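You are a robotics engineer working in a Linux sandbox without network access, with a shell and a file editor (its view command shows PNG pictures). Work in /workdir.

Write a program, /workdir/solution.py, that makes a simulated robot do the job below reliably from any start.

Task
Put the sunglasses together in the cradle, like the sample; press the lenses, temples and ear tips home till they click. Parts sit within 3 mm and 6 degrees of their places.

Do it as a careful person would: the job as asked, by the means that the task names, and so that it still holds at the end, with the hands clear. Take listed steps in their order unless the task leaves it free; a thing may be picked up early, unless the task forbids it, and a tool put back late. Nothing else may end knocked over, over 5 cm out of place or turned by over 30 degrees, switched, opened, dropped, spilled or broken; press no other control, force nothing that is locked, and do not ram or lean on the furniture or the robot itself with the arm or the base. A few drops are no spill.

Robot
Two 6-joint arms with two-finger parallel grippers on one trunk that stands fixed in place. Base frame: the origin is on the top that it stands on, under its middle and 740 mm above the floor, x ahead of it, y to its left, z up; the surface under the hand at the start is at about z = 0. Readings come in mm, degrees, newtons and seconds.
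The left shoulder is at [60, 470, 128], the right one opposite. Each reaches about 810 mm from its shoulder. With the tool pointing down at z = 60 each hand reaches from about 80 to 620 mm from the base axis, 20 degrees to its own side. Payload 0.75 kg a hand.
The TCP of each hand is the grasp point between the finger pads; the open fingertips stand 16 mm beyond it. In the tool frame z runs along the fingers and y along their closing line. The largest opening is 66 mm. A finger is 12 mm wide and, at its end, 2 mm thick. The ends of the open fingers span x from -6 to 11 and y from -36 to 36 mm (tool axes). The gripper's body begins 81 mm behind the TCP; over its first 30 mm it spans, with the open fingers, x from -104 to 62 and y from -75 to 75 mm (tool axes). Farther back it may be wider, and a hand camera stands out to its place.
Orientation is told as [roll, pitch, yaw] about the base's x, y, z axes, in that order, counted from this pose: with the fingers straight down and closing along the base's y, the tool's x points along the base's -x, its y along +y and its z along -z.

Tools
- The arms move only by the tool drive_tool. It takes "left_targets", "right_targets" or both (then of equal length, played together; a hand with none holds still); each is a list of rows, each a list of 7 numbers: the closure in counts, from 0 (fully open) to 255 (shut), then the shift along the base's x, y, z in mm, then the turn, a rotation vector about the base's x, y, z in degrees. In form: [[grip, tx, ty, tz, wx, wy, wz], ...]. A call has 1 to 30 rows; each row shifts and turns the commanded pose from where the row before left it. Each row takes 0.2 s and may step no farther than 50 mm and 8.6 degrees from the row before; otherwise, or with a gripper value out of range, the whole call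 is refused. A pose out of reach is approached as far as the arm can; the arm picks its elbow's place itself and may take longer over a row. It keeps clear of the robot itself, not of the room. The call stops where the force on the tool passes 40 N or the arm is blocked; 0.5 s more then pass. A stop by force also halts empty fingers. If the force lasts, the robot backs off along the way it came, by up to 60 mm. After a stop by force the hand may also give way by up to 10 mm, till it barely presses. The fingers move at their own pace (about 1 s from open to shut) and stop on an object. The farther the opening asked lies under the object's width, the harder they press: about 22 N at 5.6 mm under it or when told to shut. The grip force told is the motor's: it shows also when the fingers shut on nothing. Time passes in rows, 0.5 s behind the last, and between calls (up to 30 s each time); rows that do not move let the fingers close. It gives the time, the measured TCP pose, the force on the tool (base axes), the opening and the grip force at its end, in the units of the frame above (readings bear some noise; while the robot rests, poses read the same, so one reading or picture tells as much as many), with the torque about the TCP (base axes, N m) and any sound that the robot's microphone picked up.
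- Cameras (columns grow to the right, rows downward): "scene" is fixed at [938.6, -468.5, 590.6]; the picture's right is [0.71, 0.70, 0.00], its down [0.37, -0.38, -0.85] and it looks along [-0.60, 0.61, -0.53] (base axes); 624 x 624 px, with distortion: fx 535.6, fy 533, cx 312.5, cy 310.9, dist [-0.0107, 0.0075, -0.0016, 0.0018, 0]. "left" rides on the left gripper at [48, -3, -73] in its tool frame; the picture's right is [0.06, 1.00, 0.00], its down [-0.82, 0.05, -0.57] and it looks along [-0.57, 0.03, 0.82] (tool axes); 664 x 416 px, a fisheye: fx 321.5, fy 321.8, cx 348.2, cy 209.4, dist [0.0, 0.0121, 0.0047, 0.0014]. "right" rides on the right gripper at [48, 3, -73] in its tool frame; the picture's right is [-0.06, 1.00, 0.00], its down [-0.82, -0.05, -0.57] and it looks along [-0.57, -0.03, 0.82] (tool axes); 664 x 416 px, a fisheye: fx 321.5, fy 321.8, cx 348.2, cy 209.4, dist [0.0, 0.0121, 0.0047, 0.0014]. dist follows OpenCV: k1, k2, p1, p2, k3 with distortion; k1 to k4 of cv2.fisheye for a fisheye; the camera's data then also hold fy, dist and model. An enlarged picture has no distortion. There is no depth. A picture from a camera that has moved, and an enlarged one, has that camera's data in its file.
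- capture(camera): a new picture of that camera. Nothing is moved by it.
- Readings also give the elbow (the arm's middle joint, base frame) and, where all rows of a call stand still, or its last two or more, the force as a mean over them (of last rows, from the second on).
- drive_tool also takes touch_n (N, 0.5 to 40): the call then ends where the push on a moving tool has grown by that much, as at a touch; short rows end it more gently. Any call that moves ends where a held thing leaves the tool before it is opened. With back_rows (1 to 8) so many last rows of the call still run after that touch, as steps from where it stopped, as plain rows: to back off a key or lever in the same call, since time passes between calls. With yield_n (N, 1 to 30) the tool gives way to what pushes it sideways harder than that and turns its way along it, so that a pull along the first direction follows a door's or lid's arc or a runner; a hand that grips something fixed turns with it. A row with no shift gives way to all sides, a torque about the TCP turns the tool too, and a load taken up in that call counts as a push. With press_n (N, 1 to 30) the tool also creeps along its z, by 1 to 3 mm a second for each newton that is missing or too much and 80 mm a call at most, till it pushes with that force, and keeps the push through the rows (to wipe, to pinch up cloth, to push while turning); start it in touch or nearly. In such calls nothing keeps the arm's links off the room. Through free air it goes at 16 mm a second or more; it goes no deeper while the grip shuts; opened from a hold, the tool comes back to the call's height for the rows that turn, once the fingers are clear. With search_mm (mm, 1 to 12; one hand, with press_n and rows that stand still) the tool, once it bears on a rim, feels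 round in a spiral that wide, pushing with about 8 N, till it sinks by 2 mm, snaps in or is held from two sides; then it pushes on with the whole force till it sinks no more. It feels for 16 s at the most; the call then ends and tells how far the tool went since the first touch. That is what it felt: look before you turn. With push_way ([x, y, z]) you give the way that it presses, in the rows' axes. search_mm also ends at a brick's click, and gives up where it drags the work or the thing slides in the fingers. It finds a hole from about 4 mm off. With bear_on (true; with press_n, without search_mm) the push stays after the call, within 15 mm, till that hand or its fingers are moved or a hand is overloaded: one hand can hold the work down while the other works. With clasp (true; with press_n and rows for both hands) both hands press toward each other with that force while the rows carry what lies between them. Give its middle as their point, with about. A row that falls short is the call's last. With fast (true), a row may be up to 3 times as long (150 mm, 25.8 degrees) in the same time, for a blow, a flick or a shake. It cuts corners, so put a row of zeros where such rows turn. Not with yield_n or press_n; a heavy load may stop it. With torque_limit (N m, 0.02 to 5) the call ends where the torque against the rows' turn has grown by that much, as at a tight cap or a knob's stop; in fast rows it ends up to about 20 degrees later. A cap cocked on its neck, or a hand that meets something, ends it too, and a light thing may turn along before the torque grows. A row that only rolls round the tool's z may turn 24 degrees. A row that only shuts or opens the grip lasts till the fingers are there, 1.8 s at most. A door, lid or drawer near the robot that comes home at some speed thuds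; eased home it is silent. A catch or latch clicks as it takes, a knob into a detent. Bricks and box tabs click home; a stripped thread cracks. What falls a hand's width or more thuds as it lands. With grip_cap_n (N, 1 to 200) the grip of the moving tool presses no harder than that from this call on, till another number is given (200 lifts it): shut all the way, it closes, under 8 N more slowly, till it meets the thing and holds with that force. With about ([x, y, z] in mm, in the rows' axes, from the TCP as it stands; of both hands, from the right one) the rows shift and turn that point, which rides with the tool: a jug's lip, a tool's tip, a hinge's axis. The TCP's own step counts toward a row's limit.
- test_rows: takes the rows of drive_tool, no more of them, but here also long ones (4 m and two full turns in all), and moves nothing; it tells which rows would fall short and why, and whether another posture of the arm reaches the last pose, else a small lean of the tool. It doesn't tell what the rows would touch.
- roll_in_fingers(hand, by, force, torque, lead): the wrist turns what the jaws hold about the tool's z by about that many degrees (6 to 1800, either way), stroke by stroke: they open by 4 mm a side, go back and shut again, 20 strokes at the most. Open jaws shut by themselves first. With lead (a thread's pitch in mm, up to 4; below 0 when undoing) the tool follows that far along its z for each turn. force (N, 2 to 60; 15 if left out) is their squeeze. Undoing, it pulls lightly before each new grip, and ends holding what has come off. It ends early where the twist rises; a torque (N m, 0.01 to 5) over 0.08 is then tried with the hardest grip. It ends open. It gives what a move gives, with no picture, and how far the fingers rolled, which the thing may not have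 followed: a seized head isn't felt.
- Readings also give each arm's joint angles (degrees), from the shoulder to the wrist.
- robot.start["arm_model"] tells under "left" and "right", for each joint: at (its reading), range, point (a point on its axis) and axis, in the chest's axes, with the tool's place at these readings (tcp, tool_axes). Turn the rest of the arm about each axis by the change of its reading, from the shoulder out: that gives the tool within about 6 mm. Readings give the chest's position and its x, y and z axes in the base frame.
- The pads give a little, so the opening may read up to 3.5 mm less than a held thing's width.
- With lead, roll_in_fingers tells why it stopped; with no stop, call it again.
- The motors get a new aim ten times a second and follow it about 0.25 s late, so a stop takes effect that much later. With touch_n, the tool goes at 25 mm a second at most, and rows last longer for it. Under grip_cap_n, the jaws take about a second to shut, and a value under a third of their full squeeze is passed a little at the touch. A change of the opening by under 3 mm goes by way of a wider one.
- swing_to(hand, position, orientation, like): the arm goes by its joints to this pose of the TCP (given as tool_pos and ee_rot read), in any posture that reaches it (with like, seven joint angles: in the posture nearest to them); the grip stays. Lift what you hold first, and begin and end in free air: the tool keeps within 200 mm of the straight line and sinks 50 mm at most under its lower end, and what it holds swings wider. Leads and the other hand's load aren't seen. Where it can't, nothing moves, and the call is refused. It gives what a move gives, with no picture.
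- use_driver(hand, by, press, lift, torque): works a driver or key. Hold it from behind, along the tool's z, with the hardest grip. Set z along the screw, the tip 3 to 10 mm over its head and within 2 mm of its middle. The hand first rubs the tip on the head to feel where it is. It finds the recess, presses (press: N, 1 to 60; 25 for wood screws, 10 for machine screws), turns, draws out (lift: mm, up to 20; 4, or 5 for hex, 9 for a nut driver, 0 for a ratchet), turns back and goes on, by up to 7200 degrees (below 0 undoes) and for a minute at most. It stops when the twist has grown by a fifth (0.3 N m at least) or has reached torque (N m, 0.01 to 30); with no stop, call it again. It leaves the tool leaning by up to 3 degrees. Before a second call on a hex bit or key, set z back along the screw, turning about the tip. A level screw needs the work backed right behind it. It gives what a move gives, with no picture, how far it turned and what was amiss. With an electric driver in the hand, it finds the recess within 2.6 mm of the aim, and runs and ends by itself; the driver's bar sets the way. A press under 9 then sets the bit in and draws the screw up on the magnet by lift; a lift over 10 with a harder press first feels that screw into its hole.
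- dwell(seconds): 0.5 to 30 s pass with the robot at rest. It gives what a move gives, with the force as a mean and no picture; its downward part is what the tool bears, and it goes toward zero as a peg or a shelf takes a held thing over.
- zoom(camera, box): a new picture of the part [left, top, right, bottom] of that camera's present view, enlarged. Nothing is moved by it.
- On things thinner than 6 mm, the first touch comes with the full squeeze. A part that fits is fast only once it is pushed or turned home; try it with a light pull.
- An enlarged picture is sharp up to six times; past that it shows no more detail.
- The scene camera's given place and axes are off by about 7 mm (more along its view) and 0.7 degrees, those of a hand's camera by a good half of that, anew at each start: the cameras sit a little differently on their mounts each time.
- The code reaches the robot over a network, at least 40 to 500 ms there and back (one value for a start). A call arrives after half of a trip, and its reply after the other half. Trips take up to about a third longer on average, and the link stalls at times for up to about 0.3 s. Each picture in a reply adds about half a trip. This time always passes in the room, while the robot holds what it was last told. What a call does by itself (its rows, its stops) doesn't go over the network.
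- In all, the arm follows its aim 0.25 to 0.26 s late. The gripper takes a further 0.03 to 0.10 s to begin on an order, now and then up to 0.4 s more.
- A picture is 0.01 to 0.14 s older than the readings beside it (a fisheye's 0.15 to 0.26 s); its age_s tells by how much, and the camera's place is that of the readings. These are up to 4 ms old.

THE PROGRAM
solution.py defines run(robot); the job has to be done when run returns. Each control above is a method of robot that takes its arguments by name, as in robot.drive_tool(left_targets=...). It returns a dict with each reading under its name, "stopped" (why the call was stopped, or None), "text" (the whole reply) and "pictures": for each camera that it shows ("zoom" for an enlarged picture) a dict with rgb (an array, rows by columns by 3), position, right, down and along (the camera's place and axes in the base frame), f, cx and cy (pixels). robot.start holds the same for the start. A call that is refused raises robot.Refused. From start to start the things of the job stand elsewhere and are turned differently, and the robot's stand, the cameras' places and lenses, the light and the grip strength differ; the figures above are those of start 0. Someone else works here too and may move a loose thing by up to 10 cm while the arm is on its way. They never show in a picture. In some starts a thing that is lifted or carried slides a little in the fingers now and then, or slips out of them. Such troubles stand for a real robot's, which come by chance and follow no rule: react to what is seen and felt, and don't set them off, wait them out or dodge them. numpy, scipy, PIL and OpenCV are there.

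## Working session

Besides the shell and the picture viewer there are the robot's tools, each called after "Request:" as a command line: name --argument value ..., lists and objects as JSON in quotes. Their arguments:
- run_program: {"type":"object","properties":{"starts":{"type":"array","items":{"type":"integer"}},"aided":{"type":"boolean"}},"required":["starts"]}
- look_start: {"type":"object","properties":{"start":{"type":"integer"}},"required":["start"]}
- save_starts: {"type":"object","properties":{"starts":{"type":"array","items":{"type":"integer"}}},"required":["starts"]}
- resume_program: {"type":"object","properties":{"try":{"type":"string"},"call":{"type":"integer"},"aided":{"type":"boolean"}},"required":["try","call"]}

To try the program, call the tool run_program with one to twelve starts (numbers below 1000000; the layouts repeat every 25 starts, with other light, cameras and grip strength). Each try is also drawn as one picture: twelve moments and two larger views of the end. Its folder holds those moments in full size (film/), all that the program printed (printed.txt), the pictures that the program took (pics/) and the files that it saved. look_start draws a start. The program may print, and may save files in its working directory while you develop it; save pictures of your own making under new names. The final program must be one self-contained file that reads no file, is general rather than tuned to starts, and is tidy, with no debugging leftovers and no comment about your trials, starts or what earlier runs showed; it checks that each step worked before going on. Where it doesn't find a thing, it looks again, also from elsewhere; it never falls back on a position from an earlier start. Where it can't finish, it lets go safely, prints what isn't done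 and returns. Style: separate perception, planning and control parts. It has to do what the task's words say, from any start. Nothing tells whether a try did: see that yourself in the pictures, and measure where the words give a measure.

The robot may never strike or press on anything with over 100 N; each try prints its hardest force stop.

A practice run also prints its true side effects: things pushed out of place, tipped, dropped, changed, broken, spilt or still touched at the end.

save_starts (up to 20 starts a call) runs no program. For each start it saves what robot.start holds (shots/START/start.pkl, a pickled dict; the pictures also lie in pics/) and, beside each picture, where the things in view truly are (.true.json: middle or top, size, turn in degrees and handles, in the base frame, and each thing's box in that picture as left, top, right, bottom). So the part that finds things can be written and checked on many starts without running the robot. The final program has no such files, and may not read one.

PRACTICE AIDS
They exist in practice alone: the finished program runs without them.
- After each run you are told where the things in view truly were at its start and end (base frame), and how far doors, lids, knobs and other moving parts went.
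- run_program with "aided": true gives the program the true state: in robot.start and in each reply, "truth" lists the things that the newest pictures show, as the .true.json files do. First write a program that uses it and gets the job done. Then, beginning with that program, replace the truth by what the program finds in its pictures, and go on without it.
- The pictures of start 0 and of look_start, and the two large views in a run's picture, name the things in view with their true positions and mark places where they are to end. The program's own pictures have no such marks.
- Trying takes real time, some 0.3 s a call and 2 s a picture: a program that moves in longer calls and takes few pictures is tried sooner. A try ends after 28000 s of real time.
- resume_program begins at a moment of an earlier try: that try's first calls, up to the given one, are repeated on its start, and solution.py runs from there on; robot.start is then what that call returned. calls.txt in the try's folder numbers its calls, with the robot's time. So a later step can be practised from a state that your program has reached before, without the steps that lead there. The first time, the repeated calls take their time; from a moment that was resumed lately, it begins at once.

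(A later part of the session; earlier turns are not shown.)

Request:
run_program --starts '[108,109,110,111,113,116,117,118,121,123,5,7]'

```text
start 108: the program ran to its end; ended at 479 s after 403 calls; force stops 0; side effects: none; picture: runs/022_start108/film.png
truly, at the start (base frame, mm): frame cradle middle [466.0, -26.0, 11.0], turned -73.0 degrees; sunglasses frame middle [401.0, -335.0, 14.0], turned 91.0 degrees; left tinted lens middle [326.0, -309.0, 19.0], turned 91.0 degrees; right tinted lens middle [328.0, -398.0, 19.0], turned 91.0 degrees; left temple middle [336.0, 184.0, 62.0], turned 118.0 degrees; right temple middle [299.0, 254.0, 62.0], turned 118.0 degrees; ear tip middle [418.0, 226.0, 41.0], turned 118.0 degrees; ear tip middle [381.0, 297.0, 41.0], turned 118.0 degrees; job tray middle [357.0, 240.0, 14.0], turned 118.0 degrees; job tray middle [283.0, -355.0, 8.0], turned 91.0 degrees; mounted sample middle [61.0, -186.0, 90.0], turned 52.0 degrees
truly, at the end (base frame, mm): frame cradle middle [465.0, -27.0, 11.0], turned -73.0 degrees; sunglasses frame middle [465.0, -26.0, 21.0], turned -73.0 degrees; left tinted lens middle [455.0, 7.0, 19.0], turned -73.0 degrees; right tinted lens middle [475.0, -59.0, 19.0], turned -72.0 degrees; left temple middle [455.0, 42.0, 71.0], turned -73.0 degrees; right temple middle [495.0, -88.0, 71.0], turned -75.0 degrees; ear tip middle [449.0, 38.0, 134.0], turned -80.0 degrees; ear tip middle [487.0, -88.0, 134.0], turned -73.0 degrees; job tray middle [283.0, -355.0, 8.0], turned 91.0 degrees; job tray middle [358.0, 241.0, 14.0], turned 117.0 degrees; mounted sample middle [61.0, -186.0, 90.0], turned 52.0 degrees
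END mounted 7 clicks 6 pops 0 calls 403 real 716 cpu 16

start 109: the program ran to its end; ended at 1042 s after 694 calls; force stops 0; side effects: none; picture: runs/022_start109/film.png
truly, at the start (base frame, mm): frame cradle middle [238.0, 32.0, 11.0], turned 97.0 degrees; sunglasses frame middle [6.0, 205.0, 13.0], turned 90.0 degrees; left tinted lens middle [86.0, 263.0, 19.0], turned -91.0 degrees; right tinted lens middle [88.0, 351.0, 19.0], turned -91.0 degrees; left temple middle [132.0, -248.0, 62.0], turned -103.0 degrees; right temple middle [114.0, -325.0, 62.0], turned -103.0 degrees; ear tip middle [43.0, -226.0, 41.0], turned -103.0 degrees; ear tip middle [24.0, -304.0, 41.0], turned -103.0 degrees; mounted sample middle [401.0, -38.0, 90.0], turned -72.0 degrees; job tray middle [80.0, -276.0, 14.0], turned -103.0 degrees; job tray middle [132.0, 306.0, 8.0], turned -91.0 degrees
truly, at the end (base frame, mm): frame cradle middle [238.0, 32.0, 11.0], turned 97.0 degrees; sunglasses frame middle [239.0, 33.0, 21.0], turned 97.0 degrees; left tinted lens middle [243.0, -2.0, 19.0], turned 97.0 degrees; right tinted lens middle [235.0, 67.0, 19.0], turned 97.0 degrees; left temple middle [137.0, -238.0, 62.0], turned -103.0 degrees; right temple middle [136.0, -279.0, 22.0], turned -115.0 degrees; ear tip middle [45.0, -227.0, 41.0], turned -103.0 degrees; ear tip middle [28.0, -305.0, 41.0], turned -103.0 degrees; job tray middle [132.0, 306.0, 8.0], turned -91.0 degrees; job tray middle [82.0, -277.0, 14.0], turned -103.0 degrees; face cloth middle [258.0, -758.0, 19.0], its own corners [[304.0, -859.0, 3.0], [311.0, -722.0, 6.0], [221.0, -630.0, 3.0], [182.0, -810.0, 4.0]], 32% lying open; lens towel middle [439.0, -753.0,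 14.0], its own corners [[399.0, -726.0, 4.0], [375.0, -671.0, 22.0], [562.0, -745.0, 1.0], [469.0, -865.0, 4.0]], 37% lying open
right temple: it has slid in the fingers
right temple: the right temple is not seen where it was
left temple: the left temple is not seen where it was
left temple: the left temple is not seen where it was
left temple: the left temple is not seen where it was
left temple: the left temple is not seen where it was
left temple: the left temple is not seen where it was
left temple: the left temple is not seen where it was
left temple: the left temple is not seen where it was
left temple: the left temple is not seen where it was
left temple: the left temple is not seen where it was
left temple: the left temple is not seen where it was
left temple: the left temple is not seen where it was
left temple: the left temple is not seen where it was
left temple: the left temple is not seen where it was
left temple: the left temple is not seen where it was
left temple: the left temple is not seen where it was
left temple: the left temple is not seen where it was
left temple: the left temple is not seen where it was
left temple: the left temple is not seen where it was
left temple: the left temple is not seen where it was
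left temple: the left temple is not seen where it was
left temple: the left temple is not seen where it was
left temple: the left temple is not seen where it was
left temple: the left temple is not seen where it was
left temple: the left temple is not seen where it was
left temple: the left temple is not seen where it was
left temple: the left temple is not seen where it was
left temple: the left temple is not seen where it was
left temple: the left temple is not seen where it was
left temple: the left temple is not seen where it was
left temple: the left temple is not seen where it was
left temple: the left temple is not seen where it was
left temple: the left temple is not seen where it was
left temple: the left temple is not seen where it was
left temple: the left temple is not seen where it was
left temple: the left temple is not seen where it was
left temple: the left temple is not seen where it was
left temple: the left temple is not seen where it was
left temple: the left temple is not seen where it was
left temple: the left temple is not seen where it was
Not mounted: left temple, left ear tip, right temple, right ear tip
END mounted 3 clicks 2 pops 0 calls 694 real 1142 cpu 49

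start 110: the program ran to its end; ended at 611 s after 431 calls; force stops 0; side effects: none; picture: runs/022_start110/film.png
truly, at the start (base frame, mm): frame cradle middle [377.0, 142.0, 11.0], turned -177.0 degrees; sunglasses frame middle [230.0, -299.0, 18.0], turned -39.0 degrees; left tinted lens middle [354.0, -194.0, 19.0], turned 98.0 degrees; right tinted lens middle [367.0, -282.0, 19.0], turned 98.0 degrees; left temple middle [262.0, 294.0, 62.0], turned 91.0 degrees; right temple middle [261.0, 373.0, 62.0], turned 91.0 degrees; ear tip middle [354.0, 294.0, 41.0], turned 91.0 degrees; ear tip middle [353.0, 374.0, 41.0], turned 91.0 degrees; job tray middle [316.0, -244.0, 8.0], turned 98.0 degrees; job tray middle [307.0, 334.0, 14.0], turned 91.0 degrees; mounted sample middle [112.0, 154.0, 90.0], turned 93.0 degrees
truly, at the end (base frame, mm): frame cradle middle [377.0, 142.0, 11.0], turned -177.0 degrees; sunglasses frame middle [377.0, 143.0, 21.0], turned -176.0 degrees; left tinted lens middle [411.0, 145.0, 19.0], turned -175.0 degrees; right tinted lens middle [342.0, 141.0, 19.0], turned -175.0 degrees; left temple middle [445.0, 137.0, 71.0], turned -176.0 degrees; right temple middle [310.0, 128.0, 71.0], turned -177.0 degrees; ear tip middle [442.0, 144.0, 134.0], turned -174.0 degrees; ear tip middle [311.0, 136.0, 134.0], turned -176.0 degrees; job tray middle [307.0, 334.0, 14.0], turned 90.0 degrees; job tray middle [316.0, -244.0, 8.0], turned 98.0 degrees; mounted sample middle [112.0, 154.0, 90.0], turned 93.0 degrees
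frame: the frame is not seen where it was
END mounted 7 clicks 6 pops 0 calls 431 real 811 cpu 30

start 111: the program ran to its end; ended at 2133 s after 1969 calls; force stops 0; side effects: none; picture: runs/022_start111/film.png
truly, at the start (base frame, mm): frame cradle middle [454.0, -22.0, 11.0], turned 146.0 degrees; sunglasses frame middle [363.0, -313.0, 19.0], turned -73.0 degrees; left tinted lens middle [432.0, -337.0, 19.0], turned 104.0 degrees; right tinted lens middle [453.0, -423.0, 19.0], turned 104.0 degrees; left temple middle [352.0, 194.0, 62.0], turned 73.0 degrees; right temple middle [374.0, 269.0, 62.0], turned 73.0 degrees; ear tip middle [440.0, 167.0, 41.0], turned 73.0 degrees; ear tip middle [463.0, 244.0, 41.0], turned 73.0 degrees; job tray middle [406.0, 219.0, 14.0], turned 73.0 degrees; mounted sample middle [158.0, 61.0, 90.0], turned 124.0 degrees; job tray middle [399.0, -391.0, 8.0], turned 104.0 degrees
truly, at the end (base frame, mm): frame cradle middle [454.0, -22.0, 11.0], turned 146.0 degrees; sunglasses frame middle [453.0, -22.0, 21.0], turned 147.0 degrees; left tinted lens middle [483.0, -41.0, 19.0], turned 147.0 degrees; right tinted lens middle [424.0, -3.0, 19.0], turned 147.0 degrees; left temple middle [372.0, 186.0, 61.0], turned 75.0 degrees; right temple middle [391.0, 6.0, 71.0], turned 147.0 degrees; ear tip middle [458.0, 151.0, 41.0], turned 75.0 degrees; ear tip middle [478.0, 228.0, 41.0], turned 75.0 degrees; job tray middle [399.0, -391.0, 8.0], turned 104.0 degrees; job tray middle [422.0, 202.0, 14.0], turned 75.0 degrees; face cloth middle [242.0, 708.0, 19.0], its own corners [[196.0, 809.0, 3.0], [189.0, 672.0, 6.0], [279.0, 580.0, 3.0], [319.0, 760.0, 4.0]], 32% lying open
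left temple: the frame is not seen where it was
left temple: the frame is not seen where it was
left temple: it has slid in the fingers
left temple: the frame is not seen where it was
left temple: the frame is not seen where it was
left temple: the frame is not seen where it was
left temple: the frame is not seen where it was
left temple: the frame is not seen where it was
left temple: the frame is not seen where it was
left temple: it has slid in the fingers
left temple: the frame is not seen where it was
left temple: the frame is not seen where it was
left temple: the frame is not seen where it was
left temple: it has slid in the fingers
left temple: the frame is not seen where it was
left temple: the frame is not seen where it was
left temple: the frame is not seen where it was
left temple: it has slid in the fingers
left temple: it has slid in the fingers
left temple: it has slid in the fingers
left temple: it has slid in the fingers
left temple: it does not go into its place
left temple: it does not go into its place
  [1321] EXTRA ['stopped in row 1 (left hand): the held thing left the tool; the commanded pose is now the measured one'] stopped in row 1 (left hand): the held thing left the tool; the commanded pose is now the measured one
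left temple: the left arm stopped: stopped in row 1 (left hand): the held thing left the tool; the commanded pose is now the measured one
left temple: it does not go into its place
left temple: the left temple is not seen where it was
left temple: the fingers missed it
left temple: the fingers missed it
left temple: the fingers missed it
left temple: the fingers missed it
  [1812] EXTRA ['stopped in row 7 (left hand): the held thing left the tool; the commanded pose is now the measured one'] stopped in row 7 (left hand): the held thing left the tool; the commanded pose is now the measured one
left temple: the left arm stopped: stopped in row 7 (left hand): the held thing left the tool; the commanded pose is now the measured one
left temple: it has slid in the fingers
left temple: the frame is not seen where it was
left temple: the frame is not seen where it was
Not mounted: left temple, left ear tip, right ear tip
END mounted 4 clicks 3 pops 0 calls 1969 real 3117 cpu 79

start 113: the program ran to its end; ended at 945 s after 867 calls; force stops 0; side effects: none; picture: runs/022_start113/film.png
truly, at the start (base frame, mm): frame cradle middle [438.0, -104.0, 11.0], turned 19.0 degrees; sunglasses frame middle [242.0, -322.0, 7.0], turned 63.0 degrees; left tinted lens middle [435.0, -282.0, 19.0], turned 83.0 degrees; right tinted lens middle [424.0, -370.0, 19.0], turned 83.0 degrees; left temple middle [373.0, 244.0, 62.0], turned 92.0 degrees; right temple middle [370.0, 323.0, 62.0], turned 92.0 degrees; ear tip middle [465.0, 247.0, 41.0], turned 92.0 degrees; ear tip middle [462.0, 327.0, 41.0], turned 92.0 degrees; mounted sample middle [149.0, 100.0, 90.0], turned 84.0 degrees; job tray middle [416.0, 285.0, 14.0], turned 92.0 degrees; job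 tray middle [385.0, -320.0, 8.0], turned 83.0 degrees
truly, at the end (base frame, mm): frame cradle middle [438.0, -104.0, 11.0], turned 19.0 degrees; sunglasses frame middle [437.0, -104.0, 21.0], turned 17.0 degrees; left tinted lens middle [404.0, -114.0, 19.0], turned 16.0 degrees; right tinted lens middle [470.0, -94.0, 19.0], turned 17.0 degrees; left temple middle [369.0, -114.0, 71.0], turned 20.0 degrees; right temple middle [499.0, -74.0, 71.0], turned 14.0 degrees; ear tip middle [374.0, -120.0, 134.0], turned 19.0 degrees; ear tip middle [499.0, -82.0, 134.0], turned 17.0 degrees; job tray middle [385.0, -320.0, 8.0], turned 83.0 degrees; job tray middle [419.0, 282.0, 14.0], turned 92.0 degrees; face cloth middle [242.0, 758.0, 19.0], its own corners [[196.0, 859.0, 3.0], [189.0, 722.0, 6.0], [279.0, 630.0, 3.0], [319.0, 810.0, 4.0]], 32% lying open
right lens: it does not go into its place
right lens: it has slid in the fingers
right temple: it has slid in the fingers
left temple: it has slid in the fingers
left temple: it has slid in the fingers
left temple: the left temple is not seen where it was
left temple: the fingers missed it
  [825] EXTRA ['heard: pop'] None
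END mounted 7 clicks 7 pops 1 calls 867 real 1434 cpu 40

start 116: the program ran to its end; ended at 598 s after 518 calls; force stops 0; side effects: none; picture: runs/022_start116/film.png
truly, at the start (base frame, mm): frame cradle middle [424.0, 19.0, 11.0], turned -2.0 degrees; sunglasses frame middle [293.0, -440.0, 19.0], turned -137.0 degrees; left tinted lens middle [409.0, -316.0, 19.0], turned 86.0 degrees; right tinted lens middle [404.0, -404.0, 19.0], turned 86.0 degrees; left temple middle [284.0, 198.0, 62.0], turned 99.0 degrees; right temple middle [271.0, 275.0, 62.0], turned 99.0 degrees; ear tip middle [375.0, 212.0, 41.0], turned 99.0 degrees; ear tip middle [362.0, 291.0, 41.0], turned 99.0 degrees; job tray middle [322.0, 244.0, 14.0], turned 99.0 degrees; mounted sample middle [115.0, -198.0, 90.0], turned 127.0 degrees; job tray middle [362.0, -358.0, 8.0], turned 86.0 degrees
truly, at the end (base frame, mm): frame cradle middle [424.0, 19.0, 11.0], turned -2.0 degrees; sunglasses frame middle [167.0, 280.0, 14.0], turned 9.0 degrees; left tinted lens middle [133.0, 274.0, 9.0], turned 9.0 degrees; right tinted lens middle [201.0, 285.0, 16.0], turned 8.0 degrees; left temple middle [94.0, 279.0, 58.0], turned 9.0 degrees; right temple middle [227.0, 300.0, 71.0], turned 11.0 degrees; ear tip middle [375.0, 212.0, 41.0], turned 99.0 degrees; ear tip middle [362.0, 291.0, 41.0], turned 99.0 degrees; job tray middle [362.0, -358.0, 8.0], turned 86.0 degrees; job tray middle [322.0, 244.0, 14.0], turned 99.0 degrees; mounted sample middle [115.0, -198.0, 90.0], turned 127.0 degrees; face cloth middle [192.0, 708.0, 19.0], its own corners [[146.0, 809.0, 3.0], [139.0, 672.0, 6.0], [229.0, 580.0, 3.0], [269.0, 760.0, 4.0]], 32% lying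 open
left temple: it does not click
left temple: the frame is not seen where it was
Stopped: the frame is not found.
left temple: the left hand does not get to its place
left temple: the left hand does not get to its place
left temple: the left hand does not get to its place
Not mounted: frame, left temple, left ear tip, right ear tip
END mounted 3 clicks 4 pops 0 calls 518 real 979 cpu 45

start 117: the program ran to its end; ended at 525 s after 446 calls; force stops 0; side effects: none; picture: runs/022_start117/film.png
truly, at the start (base frame, mm): frame cradle middle [168.0, -24.0, 11.0], turned 77.0 degrees; sunglasses frame middle [187.0, 255.0, 16.0], turned -7.0 degrees; left tinted lens middle [74.0, 212.0, 19.0], turned -85.0 degrees; right tinted lens middle [66.0, 300.0, 19.0], turned -85.0 degrees; left temple middle [119.0, -262.0, 62.0], turned -91.0 degrees; right temple middle [118.0, -340.0, 62.0], turned -91.0 degrees; ear tip middle [27.0, -260.0, 41.0], turned -91.0 degrees; ear tip middle [26.0, -340.0, 41.0], turned -91.0 degrees; mounted sample middle [394.0, -99.0, 90.0], turned -71.0 degrees; job tray middle [74.0, -300.0, 14.0], turned -91.0 degrees; job tray middle [115.0, 260.0, 8.0], turned -85.0 degrees; lens towel middle [439.0, -754.0, 14.0], its own corners [[399.0, -726.0, 4.0], [375.0, -671.0, 22.0], [562.0, -745.0, 1.0], [469.0, -865.0, 4.0]], 37% lying open
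truly, at the end (base frame, mm): frame cradle middle [168.0, -24.0, 11.0], turned 77.0 degrees; sunglasses frame middle [168.0, -23.0, 21.0], turned 75.0 degrees; left tinted lens middle [158.0, -57.0, 19.0], turned 75.0 degrees; right tinted lens middle [177.0, 10.0, 19.0], turned 75.0 degrees; left temple middle [140.0, -86.0, 71.0], turned 76.0 degrees; right temple middle [175.0, 45.0, 71.0], turned 75.0 degrees; ear tip middle [147.0, -86.0, 134.0], turned 76.0 degrees; ear tip middle [182.0, 43.0, 134.0], turned 100.0 degrees; job tray middle [115.0, 260.0, 8.0], turned -85.0 degrees; job tray middle [73.0, -296.0, 14.0], turned -91.0 degrees; mounted sample middle [394.0, -99.0, 90.0], turned -71.0 degrees; face cloth middle [258.0, -758.0, 19.0], its own corners [[304.0, -859.0, 3.0], [311.0, -722.0, 6.0], [221.0, -630.0, 3.0], [181.0, -810.0, 4.0]], 32% lying open; lens towel middle [439.0, -754.0, 14.0], its own corners [[399.0, -726.0, 4.0], [375.0, -671.0, 22.0], [562.0, -745.0, 1.0], [469.0, -865.0, 4.0]], 37% lying open
right ear tip: the right ear tip is not seen where it was
  [437] EXTRA ['heard: pop'] None
All parts are in their seats, but one was not heard to click home.
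END mounted 7 clicks 6 pops 1 calls 446 real 769 cpu 27

start 118: the program ran to its end; ended at 385 s after 319 calls; force stops 0; side effects: none; picture: runs/022_start118/film.png
truly, at the start (base frame, mm): frame cradle middle [175.0, 41.0, 11.0], turned -35.0 degrees; sunglasses frame middle [174.0, -124.0, 13.0], turned 160.0 degrees; left tinted lens middle [132.0, -190.0, 19.0], turned 66.0 degrees; right tinted lens middle [97.0, -271.0, 19.0], turned 66.0 degrees; left temple middle [100.0, 229.0, 62.0], turned 97.0 degrees; right temple middle [90.0, 307.0, 62.0], turned 97.0 degrees; ear tip middle [191.0, 240.0, 41.0], turned 97.0 degrees; ear tip middle [181.0, 319.0, 41.0], turned 97.0 degrees; job tray middle [139.0, 274.0, 14.0], turned 97.0 degrees
truly, at the end (base frame, mm): frame cradle middle [175.0, 41.0, 11.0], turned -35.0 degrees; sunglasses frame middle [175.0, 41.0, 21.0], turned -33.0 degrees; left tinted lens middle [146.0, 60.0, 19.0], turned -33.0 degrees; right tinted lens middle [205.0, 22.0, 19.0], turned -33.0 degrees; left temple middle [124.0, 86.0, 71.0], turned -32.0 degrees; right temple middle [238.0, 13.0, 71.0], turned -31.0 degrees; ear tip middle [122.0, 79.0, 134.0], turned -33.0 degrees; ear tip middle [232.0, 8.0, 134.0], turned -31.0 degrees; job tray middle [140.0, 272.0, 14.0], turned 97.0 degrees; job tray middle [73.0, -213.0, 8.0], turned 66.0 degrees
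frame: it has slid in the fingers
right lens: it has slid in the fingers
right temple: it has slid in the fingers
right temple: it has slid in the fingers
END mounted 7 clicks 6 pops 0 calls 319 real 568 cpu 30

start 121: the program ran to its end; ended at 1588 s after 1445 calls; force stops 0; side effects: none; picture: runs/022_start121/film.png
truly, at the start (base frame, mm): frame cradle middle [456.0, -56.0, 11.0], turned 17.0 degrees; sunglasses frame middle [241.0, -301.0, 20.0], turned -136.0 degrees; left tinted lens middle [381.0, -226.0, 19.0], turned 82.0 degrees; right tinted lens middle [369.0, -314.0, 19.0], turned 82.0 degrees; left temple middle [346.0, 206.0, 62.0], turned 75.0 degrees; right temple middle [365.0, 282.0, 62.0], turned 75.0 degrees; ear tip middle [435.0, 182.0, 41.0], turned 75.0 degrees; ear tip middle [455.0, 259.0, 41.0], turned 75.0 degrees; job tray middle [331.0, -264.0, 8.0], turned 82.0 degrees; mounted sample middle [179.0, 112.0, 90.0], turned 111.0 degrees; job tray middle [399.0, 233.0, 14.0], turned 75.0 degrees
truly, at the end (base frame, mm): frame cradle middle [456.0, -56.0, 11.0], turned 17.0 degrees; sunglasses frame middle [456.0, -55.0, 21.0], turned 19.0 degrees; left tinted lens middle [423.0, -67.0, 19.0], turned 19.0 degrees; right tinted lens middle [489.0, -44.0, 19.0], turned 19.0 degrees; left temple middle [389.0, -68.0, 71.0], turned 17.0 degrees; right temple middle [314.0, 280.0, 21.0], turned -108.0 degrees; ear tip middle [451.0, 175.0, 41.0], turned 75.0 degrees; ear tip middle [472.0, 252.0, 41.0], turned 75.0 degrees; job tray middle [331.0, -264.0, 8.0], turned 82.0 degrees; job tray middle [416.0, 226.0, 14.0], turned 75.0 degrees; mounted sample middle [179.0, 112.0, 90.0], turned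 111.0 degrees; face cloth middle [242.0, 758.0, 19.0], its own corners [[196.0, 859.0, 3.0], [189.0, 722.0, 6.0], [279.0, 630.0, 3.0], [319.0, 810.0, 4.0]], 32% lying open
right temple: the frame is not seen where it was
right temple: the frame is not seen where it was
right temple: the frame is not seen where it was
right temple: the frame is not seen where it was
right temple: it has slid in the fingers
right temple: the fingers missed it
  [333] EXTRA ['heard: thud', 'stopped in row 9 (left hand): the held thing left the tool; the commanded pose is now the measured one'] stopped in row 9 (left hand): the held thing left the tool; the commanded pose is now the measured one
right temple: the left arm stopped: stopped in row 9 (left hand): the held thing left the tool; the commanded pose is now the measured one
right temple: it does not go into its place
right temple: it has slid in the fingers
right temple: it has slid in the fingers
right temple: it has slid in the fingers
right temple: it has slid in the fingers
right temple: it has slid in the fingers
right temple: it has slid in the fingers
right temple: it has slid in the fingers
right temple: it has slid in the fingers
right temple: it has slid in the fingers
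right temple: it has slid in the fingers
  [753] EXTRA ['heard: thud'] None
right temple: the right temple is not seen where it was
right temple: it has slid in the fingers
right temple: it has slid in the fingers
right temple: it has slid in the fingers
  [898] EXTRA ["left hand out of reach, approached as far as the arm can: row 2 (row 2: the arm would meet the robot's body; short by 10.0 mm and 0.0 degrees)"] None
right temple: the left arm stopped: out of reach
  [909] EXTRA ["left hand out of reach, approached as far as the arm can: row 2 (row 2: the arm would meet the robot's body; short by 6.0 mm and 0.0 degrees)"] None
right temple: the left arm stopped: out of reach
right temple: it has slid in the fingers
right temple: it has slid in the fingers
right temple: the right temple is not seen where it was
right temple: the right temple is not seen where it was
right temple: the right temple is not seen where it was
right temple: the right temple is not seen where it was
right temple: the right temple is not seen where it was
right temple: the right temple is not seen where it was
Not mounted: left ear tip, right temple, right ear tip
END mounted 4 clicks 3 pops 0 calls 1445 real 2318 cpu 129

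start 123: the program ran to its end; ended at 472 s after 389 calls; force stops 0; side effects: none; picture: runs/022_start123/film.png
truly, at the start (base frame, mm): frame cradle middle [159.0, -26.0, 11.0], turned -55.0 degrees; sunglasses frame middle [-37.0, 142.0, 7.0], turned -8.0 degrees; left tinted lens middle [42.0, 234.0, 19.0], turned -88.0 degrees; right tinted lens middle [39.0, 322.0, 19.0], turned -88.0 degrees; left temple middle [110.0, -263.0, 62.0], turned -96.0 degrees; right temple middle [102.0, -341.0, 62.0], turned -96.0 degrees; ear tip middle [19.0, -252.0, 41.0], turned -96.0 degrees; ear tip middle [10.0, -332.0, 41.0], turned -96.0 degrees; job tray middle [61.0, -297.0, 14.0], turned -96.0 degrees; job tray middle [86.0, 280.0, 8.0], turned -88.0 degrees; mounted sample middle [387.0, -33.0, 90.0], turned -68.0 degrees
truly, at the end (base frame, mm): frame cradle middle [159.0, -26.0, 11.0], turned -55.0 degrees; sunglasses frame middle [158.0, -26.0, 21.0], turned -56.0 degrees; left tinted lens middle [139.0, 3.0, 19.0], turned -57.0 degrees; right tinted lens middle [177.0, -55.0, 19.0], turned -56.0 degrees; left temple middle [129.0, 36.0, 71.0], turned -56.0 degrees; right temple middle [204.0, -76.0, 71.0], turned -55.0 degrees; ear tip middle [124.0, 30.0, 135.0], turned -56.0 degrees; ear tip middle [197.0, -79.0, 134.0], turned -58.0 degrees; job tray middle [86.0, 280.0, 8.0], turned -88.0 degrees; job tray middle [59.0, -296.0, 14.0], turned -97.0 degrees; face cloth middle [258.0, -758.0, 19.0], its own corners [[304.0, -859.0, 3.0], [311.0, -722.0, 6.0], [221.0, -630.0, 3.0], [182.0, -810.0, 4.0]], 32% lying open; lens towel middle [439.0, -753.0, 14.0], its own corners [[399.0, -726.0, 4.0], [375.0, -671.0, 22.0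], [562.0, -745.0, 1.0], [469.0, -865.0, 4.0]], 37% lying open
  [298] EXTRA ["right hand out of reach, approached as far as the arm can: row 1 (row 1: the arm would meet the robot's body; short by 4.0 mm and 0.0 degrees)"] None
right ear tip: the right arm stopped: out of reach
  [310] EXTRA ["right hand out of reach, approached as far as the arm can: row 5 (row 5: the arm would meet the robot's body; short by 5.0 mm and 0.0 degrees)"] None
right ear tip: the right arm stopped: out of reach
  [324] EXTRA ["right hand out of reach, approached as far as the arm can: row 1 (row 1: the arm would meet the robot's body; short by 9.0 mm and 0.0 degrees)"] None
right ear tip: the right arm stopped: out of reach
END mounted 7 clicks 6 pops 0 calls 389 real 638 cpu 33

start 5: the program ran to its end; ended at 348 s after 305 calls; force stops 0; side effects: none; picture: runs/022_start5/film.png
truly, at the start (base frame, mm): frame cradle middle [427.0, -57.0, 11.0], turned -170.0 degrees; sunglasses frame middle [224.0, -402.0, 18.0], turned 69.0 degrees; left tinted lens middle [352.0, -257.0, 19.0], turned 102.0 degrees; right tinted lens middle [370.0, -344.0, 19.0], turned 102.0 degrees; left temple middle [325.0, 181.0, 62.0], turned 80.0 degrees; right temple middle [338.0, 258.0, 62.0], turned 80.0 degrees; ear tip middle [415.0, 164.0, 41.0], turned 80.0 degrees; ear tip middle [429.0, 243.0, 41.0], turned 80.0 degrees; job tray middle [376.0, 212.0, 14.0], turned 80.0 degrees; job tray middle [317.0, -309.0, 8.0], turned 102.0 degrees; mounted sample middle [63.0, -175.0, 90.0], turned 117.0 degrees
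truly, at the end (base frame, mm): frame cradle middle [427.0, -57.0, 11.0], turned -170.0 degrees; sunglasses frame middle [426.0, -57.0, 21.0], turned -171.0 degrees; left tinted lens middle [461.0, -52.0, 19.0], turned -172.0 degrees; right tinted lens middle [392.0, -62.0, 19.0], turned -171.0 degrees; left temple middle [495.0, -57.0, 71.0], turned -171.0 degrees; right temple middle [361.0, -77.0, 71.0], turned -171.0 degrees; ear tip middle [492.0, -51.0, 134.0], turned -169.0 degrees; ear tip middle [362.0, -70.0, 134.0], turned -172.0 degrees; job tray middle [317.0, -309.0, 8.0], turned 102.0 degrees; job tray middle [375.0, 214.0, 14.0], turned 80.0 degrees; face cloth middle [192.0, 708.0, 19.0], its own corners [[146.0, 809.0, 3.0], [139.0, 672.0, 6.0], [229.0, 580.0, 3.0], [269.0, 760.0, 4.0]], 32% lying open
END mounted 7 clicks 6 pops 0 calls 305 real 494 cpu 18

start 7: the program ran to its end; ended at 593 s after 532 calls; force stops 0; side effects: none; picture: runs/022_start7/film.png
truly, at the start (base frame, mm): frame cradle middle [436.0, 48.0, 11.0], turned -60.0 degrees; sunglasses frame middle [264.0, -3.0, 7.0], turned 85.0 degrees; left tinted lens middle [423.0, -291.0, 19.0], turned 78.0 degrees; right tinted lens middle [404.0, -378.0, 19.0], turned 78.0 degrees; left temple middle [380.0, 256.0, 62.0], turned 99.0 degrees; right temple middle [367.0, 334.0, 62.0], turned 99.0 degrees; ear tip middle [471.0, 270.0, 41.0], turned 99.0 degrees; ear tip middle [458.0, 349.0, 41.0], turned 99.0 degrees; job tray middle [418.0, 302.0, 14.0], turned 99.0 degrees; mounted sample middle [131.0, -144.0, 90.0], turned 101.0 degrees; job tray middle [370.0, -325.0, 8.0], turned 78.0 degrees
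truly, at the end (base frame, mm): frame cradle middle [436.0, 48.0, 11.0], turned -60.0 degrees; sunglasses frame middle [262.0, 197.0, 23.0], turned 127.0 degrees; left tinted lens middle [282.0, 168.0, 23.0], turned 127.0 degrees; right tinted lens middle [240.0, 224.0, 23.0], turned 127.0 degrees; left temple middle [380.0, 256.0, 62.0], turned 99.0 degrees; right temple middle [367.0, 334.0, 62.0], turned 99.0 degrees; ear tip middle [471.0, 270.0, 41.0], turned 99.0 degrees; ear tip middle [458.0, 349.0, 41.0], turned 99.0 degrees; job tray middle [370.0, -325.0, 8.0], turned 78.0 degrees; job tray middle [418.0, 302.0, 14.0], turned 99.0 degrees; mounted sample middle [131.0, -144.0, 90.0], turned 101.0 degrees; face cloth middle [242.0, 758.0, 19.0], its own corners [[196.0, 859.0, 3.0], [189.0, 722.0, 6.0], [279.0, 630.0, 3.0], [319.0, 810.0, 4.0]], 32% lying open
frame: it has slipped out of the fingers
  [77] EXTRA ['stopped in row 1 (left hand): the held thing left the tool; the commanded pose is now the measured one'] stopped in row 1 (left hand): the held thing left the tool; the commanded pose is now the measured one
right lens: it does not click
right lens: the frame is not seen where it was
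Stopped: the frame is not found.
right lens: it has slid in the fingers
right lens: the right lens is not seen where it was
Not mounted: frame, left temple, left ear tip, right lens, right temple, right ear tip
END mounted 1 clicks 2 pops 0 calls 532 real 916 cpu 38
```

```bash
cd /workdir; ls; wc -l src/*.py; cat dev/build.sh; cat dev/h.py
```

```text
dev
pics
runs
shots
solution.py
src
start0
  115 src/a_geometry.py
  101 src/a_shape.py
   89 src/b_robot.py
  209 src/c_things.py
  233 src/d_edges.py
   47 src/d_search.py
   65 src/e_belief.py
  114 src/f_world.py
  161 src/g_eyes.py
  256 src/h_plan.py
  146 src/k_arm.py
  405 src/m_job.py
 1941 total
#!/bin/bash
cd /workdir; cat src/*.py dev/aid.py dev/h.py "$@" > solution.py; python3 -c "import ast;ast.parse(open('/workdir/solution.py').read())"
# ---- dev harness
import pickle,os,time,traceback
np.set_printoptions(suppress=True,precision=2,linewidth=200)
_print=print; LOGF=[]
def print(*a):
    s=' '.join(map(str,a))
    if not LOGF: LOGF.append(open('log.txt','w'))
    LOGF[0].write(s+'\n'); LOGF[0].flush()
    if not s.startswith((' ','CHECKPOINT','TRANSFER')) or ('EXTRA' in s and "['heard: snap']" not in s): _print(s[:260] if 'Traceback' not in s else s[-700:])
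class Proxy:
    def __init__(s,robot,n=0): s.r=robot; s.n=n; s.log=[]; s.start=robot.start; s.Refused=robot.Refused; s.pics=[]
    def __getattr__(s,k):
        f=getattr(s.r,k)
        def call(**a):
            try: r=f(**a)
            except s.Refused as e: print('REFUSED',k,e); raise
            s.n+=1; s.last=r
            s.log.append((s.n,k,a,{x:v for x,v in r.items() if x not in('pictures','text')}))
            for p in r.get('pictures',{}).values(): s.pics.append((s.n,a.get('camera'),{x:v for x,v in p.items() if x!='rgb'}))
            ex=[l for l in r['text'].split('\n') if l and not l.startswith(('t:','left_','right_','chest','left joints','right joints'))]
            if (ex or r.get('stopped')) and (k not in('zoom','capture') or 'heard' in r['text']): print(f'  [{s.n}] EXTRA',ex,r.get('stopped'))
            return r
        return call
def state_of(w): return dict(poses=dict(w.belief.poses),slots=dict(w.belief.slots),cov=w.belief.covariance.copy(),parents=dict(w.parents),joints=dict(w.joints),openings=dict(w.openings),clicks=w.clicks,pops=w.pops)
def set_state(w,s):
    w.belief.poses,w.belief.slots,w.belief.covariance,w.parents,w.joints,w.openings=dict(s['poses']),dict(s['slots']),s['cov'].copy(),dict(s['parents']),dict(s['joints']),dict(s['openings'])
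STUDIES=[]; NUDGES=[]
_fit=Eyes.fit; _confirm=Eyes._confirm; _search=Eyes.search; _step=Job.step; _nudge=Arm.nudge
def fit_(s,camera,picture,name):
    n=s.robot.pics[-1][0]; quiet=getattr(s,'quiet',None) is not None
    if not STUDIES or STUDIES[-1]['n']!=n: STUDIES.append(dict(n=n,camera=camera,names=[name],state=state_of(s.world))); s.im=bgr(picture)
    f=_fit(s,camera,picture,name); s.pic=picture
    if f.found or not quiet: draw(s.im,picture,f.outline,nudged(f.guess,f.twist))
    cv2.putText(s.im,f'{n} {camera}',(4,s.im.shape[0]-6),0,.7,(0,255,255),2); cv2.imwrite(f'ov_{n:04d}.jpg',s.im)
    if quiet: s.quiet.append(f'{f.support:.2f}')
    else: print(f'  [{n}] {camera[0]} sees {name} {f.support:.2f}{"" if f.found else "!"} n{len(f.outline.points)} {fmt(f.twist)}',f'tr {f.travel():.2f}' if f.in_view else '')
    return f
def confirm_(s,camera,name,guesses):
    s.quiet=[]; r=_confirm(s,camera,name,guesses); F=s.world.pose(name) if r else guesses[0][1]
    print(f'  [{s.robot.n}] {camera[0]} confirm {name} {r} score {guesses[0][0]:.2f}',' '.join(s.quiet),F[:3,3].round(),round(yaw_of(F)/DEG),round(tilt_of(F)/DEG)); s.quiet=None; return r
_load=Eyes.look_at_load
def load_(s,side):
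    n=s.world.load(side); P=s.world.belief.poses[n]; s.quiet=[]; r=_load(s,side); D=s.world.belief.poses[n]@inverse(P)
    print(f'  [{s.robot.n}] {side[0]} load {n} {r}',s.quiet[0],max(s.quiet),len(s.quiet),fmt(np.r_[carry(D,FINGERTIP)-FINGERTIP,turn_vector(D)]),s.world.openings[side]); s.quiet=None
    pl=s._placed(side,n); cv2.imwrite(f'ov_{s.robot.n:04d}.jpg',draw(bgr(s.pic),s.pic,Outline(s.pic,pl),pl[0][1])); return r
def search_(s,camera,names,least):
    STUDIES.append(dict(n=s.robot.n+2,camera=camera,names=list(names),state=state_of(s.world),search=True)); return _search(s,camera,names,least)
def save(j,name):
    print('CHECKPOINT',name,j.robot.n,'t',j.robot.log and [l[3]['t'] for l in j.robot.log if 't' in l[3]][-1])
    pickle.dump(dict(n=j.robot.n,start=j.robot.start,world=state_of(j.world),job={k:v for k,v in j.__dict__.items() if k in('mounted','lost','failed')},arms={h:{k:v for k,v in a.__dict__.items() if k not in('robot','world','linkage')} for h,a in j.arms.items()}),open(f'ck_{j.robot.n}.pkl','wb'))
def step_(j): save(j,''); return _step(j)
def nudge_(a,way,point,may_touch=False):
    d=dict(n=a.robot.n+1,side=a.side,way=way,point=point,touch=may_touch,q0=a.joints,aim0=a.aim,sag=a.sag); _nudge(a,way,point,may_touch); NUDGES.append(dict(d,q1=a.joints,aim1=a.aim))
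Eyes.fit=fit_; Eyes._confirm=confirm_; Eyes.search=search_; Job.step=step_; Eyes.look_at_load=load_; Arm.nudge=nudge_
CK=None
def main(j): j.run()
def run(robot):
    t0=time.time()
    if CK:
        d=pickle.load(open(CK,'rb')); r=Proxy(robot,d['n']); r.start=d['start']; j=Job(r); set_state(j.world,d['world']); j.world.clicks=d['world'].get('clicks',0); j.world.pops=d['world'].get('pops',0); j.__dict__.update(d['job']); j.prepare=lambda:None
        for h,a in j.arms.items(): a.__dict__.update(d['arms'][h])
    else: r=Proxy(robot); j=Job(r)
    j.robot=r
    try: main(j)
    except Exception: print(traceback.format_exc())
    finally:
        print('END mounted',len(j.mounted),'clicks',j.world.clicks,'pops',j.world.pops,'calls',r.n,'real',round(time.time()-t0),'cpu',round(time.process_time()))
        pickle.dump(dict(log=r.log,pics=r.pics,studies=STUDIES,nudges=NUDGES,start=r.start),open('log.pkl','wb'))
def fmt(d): return f'{d[:3].round(2)} {(d[3:]/DEG).round(1)}'
```

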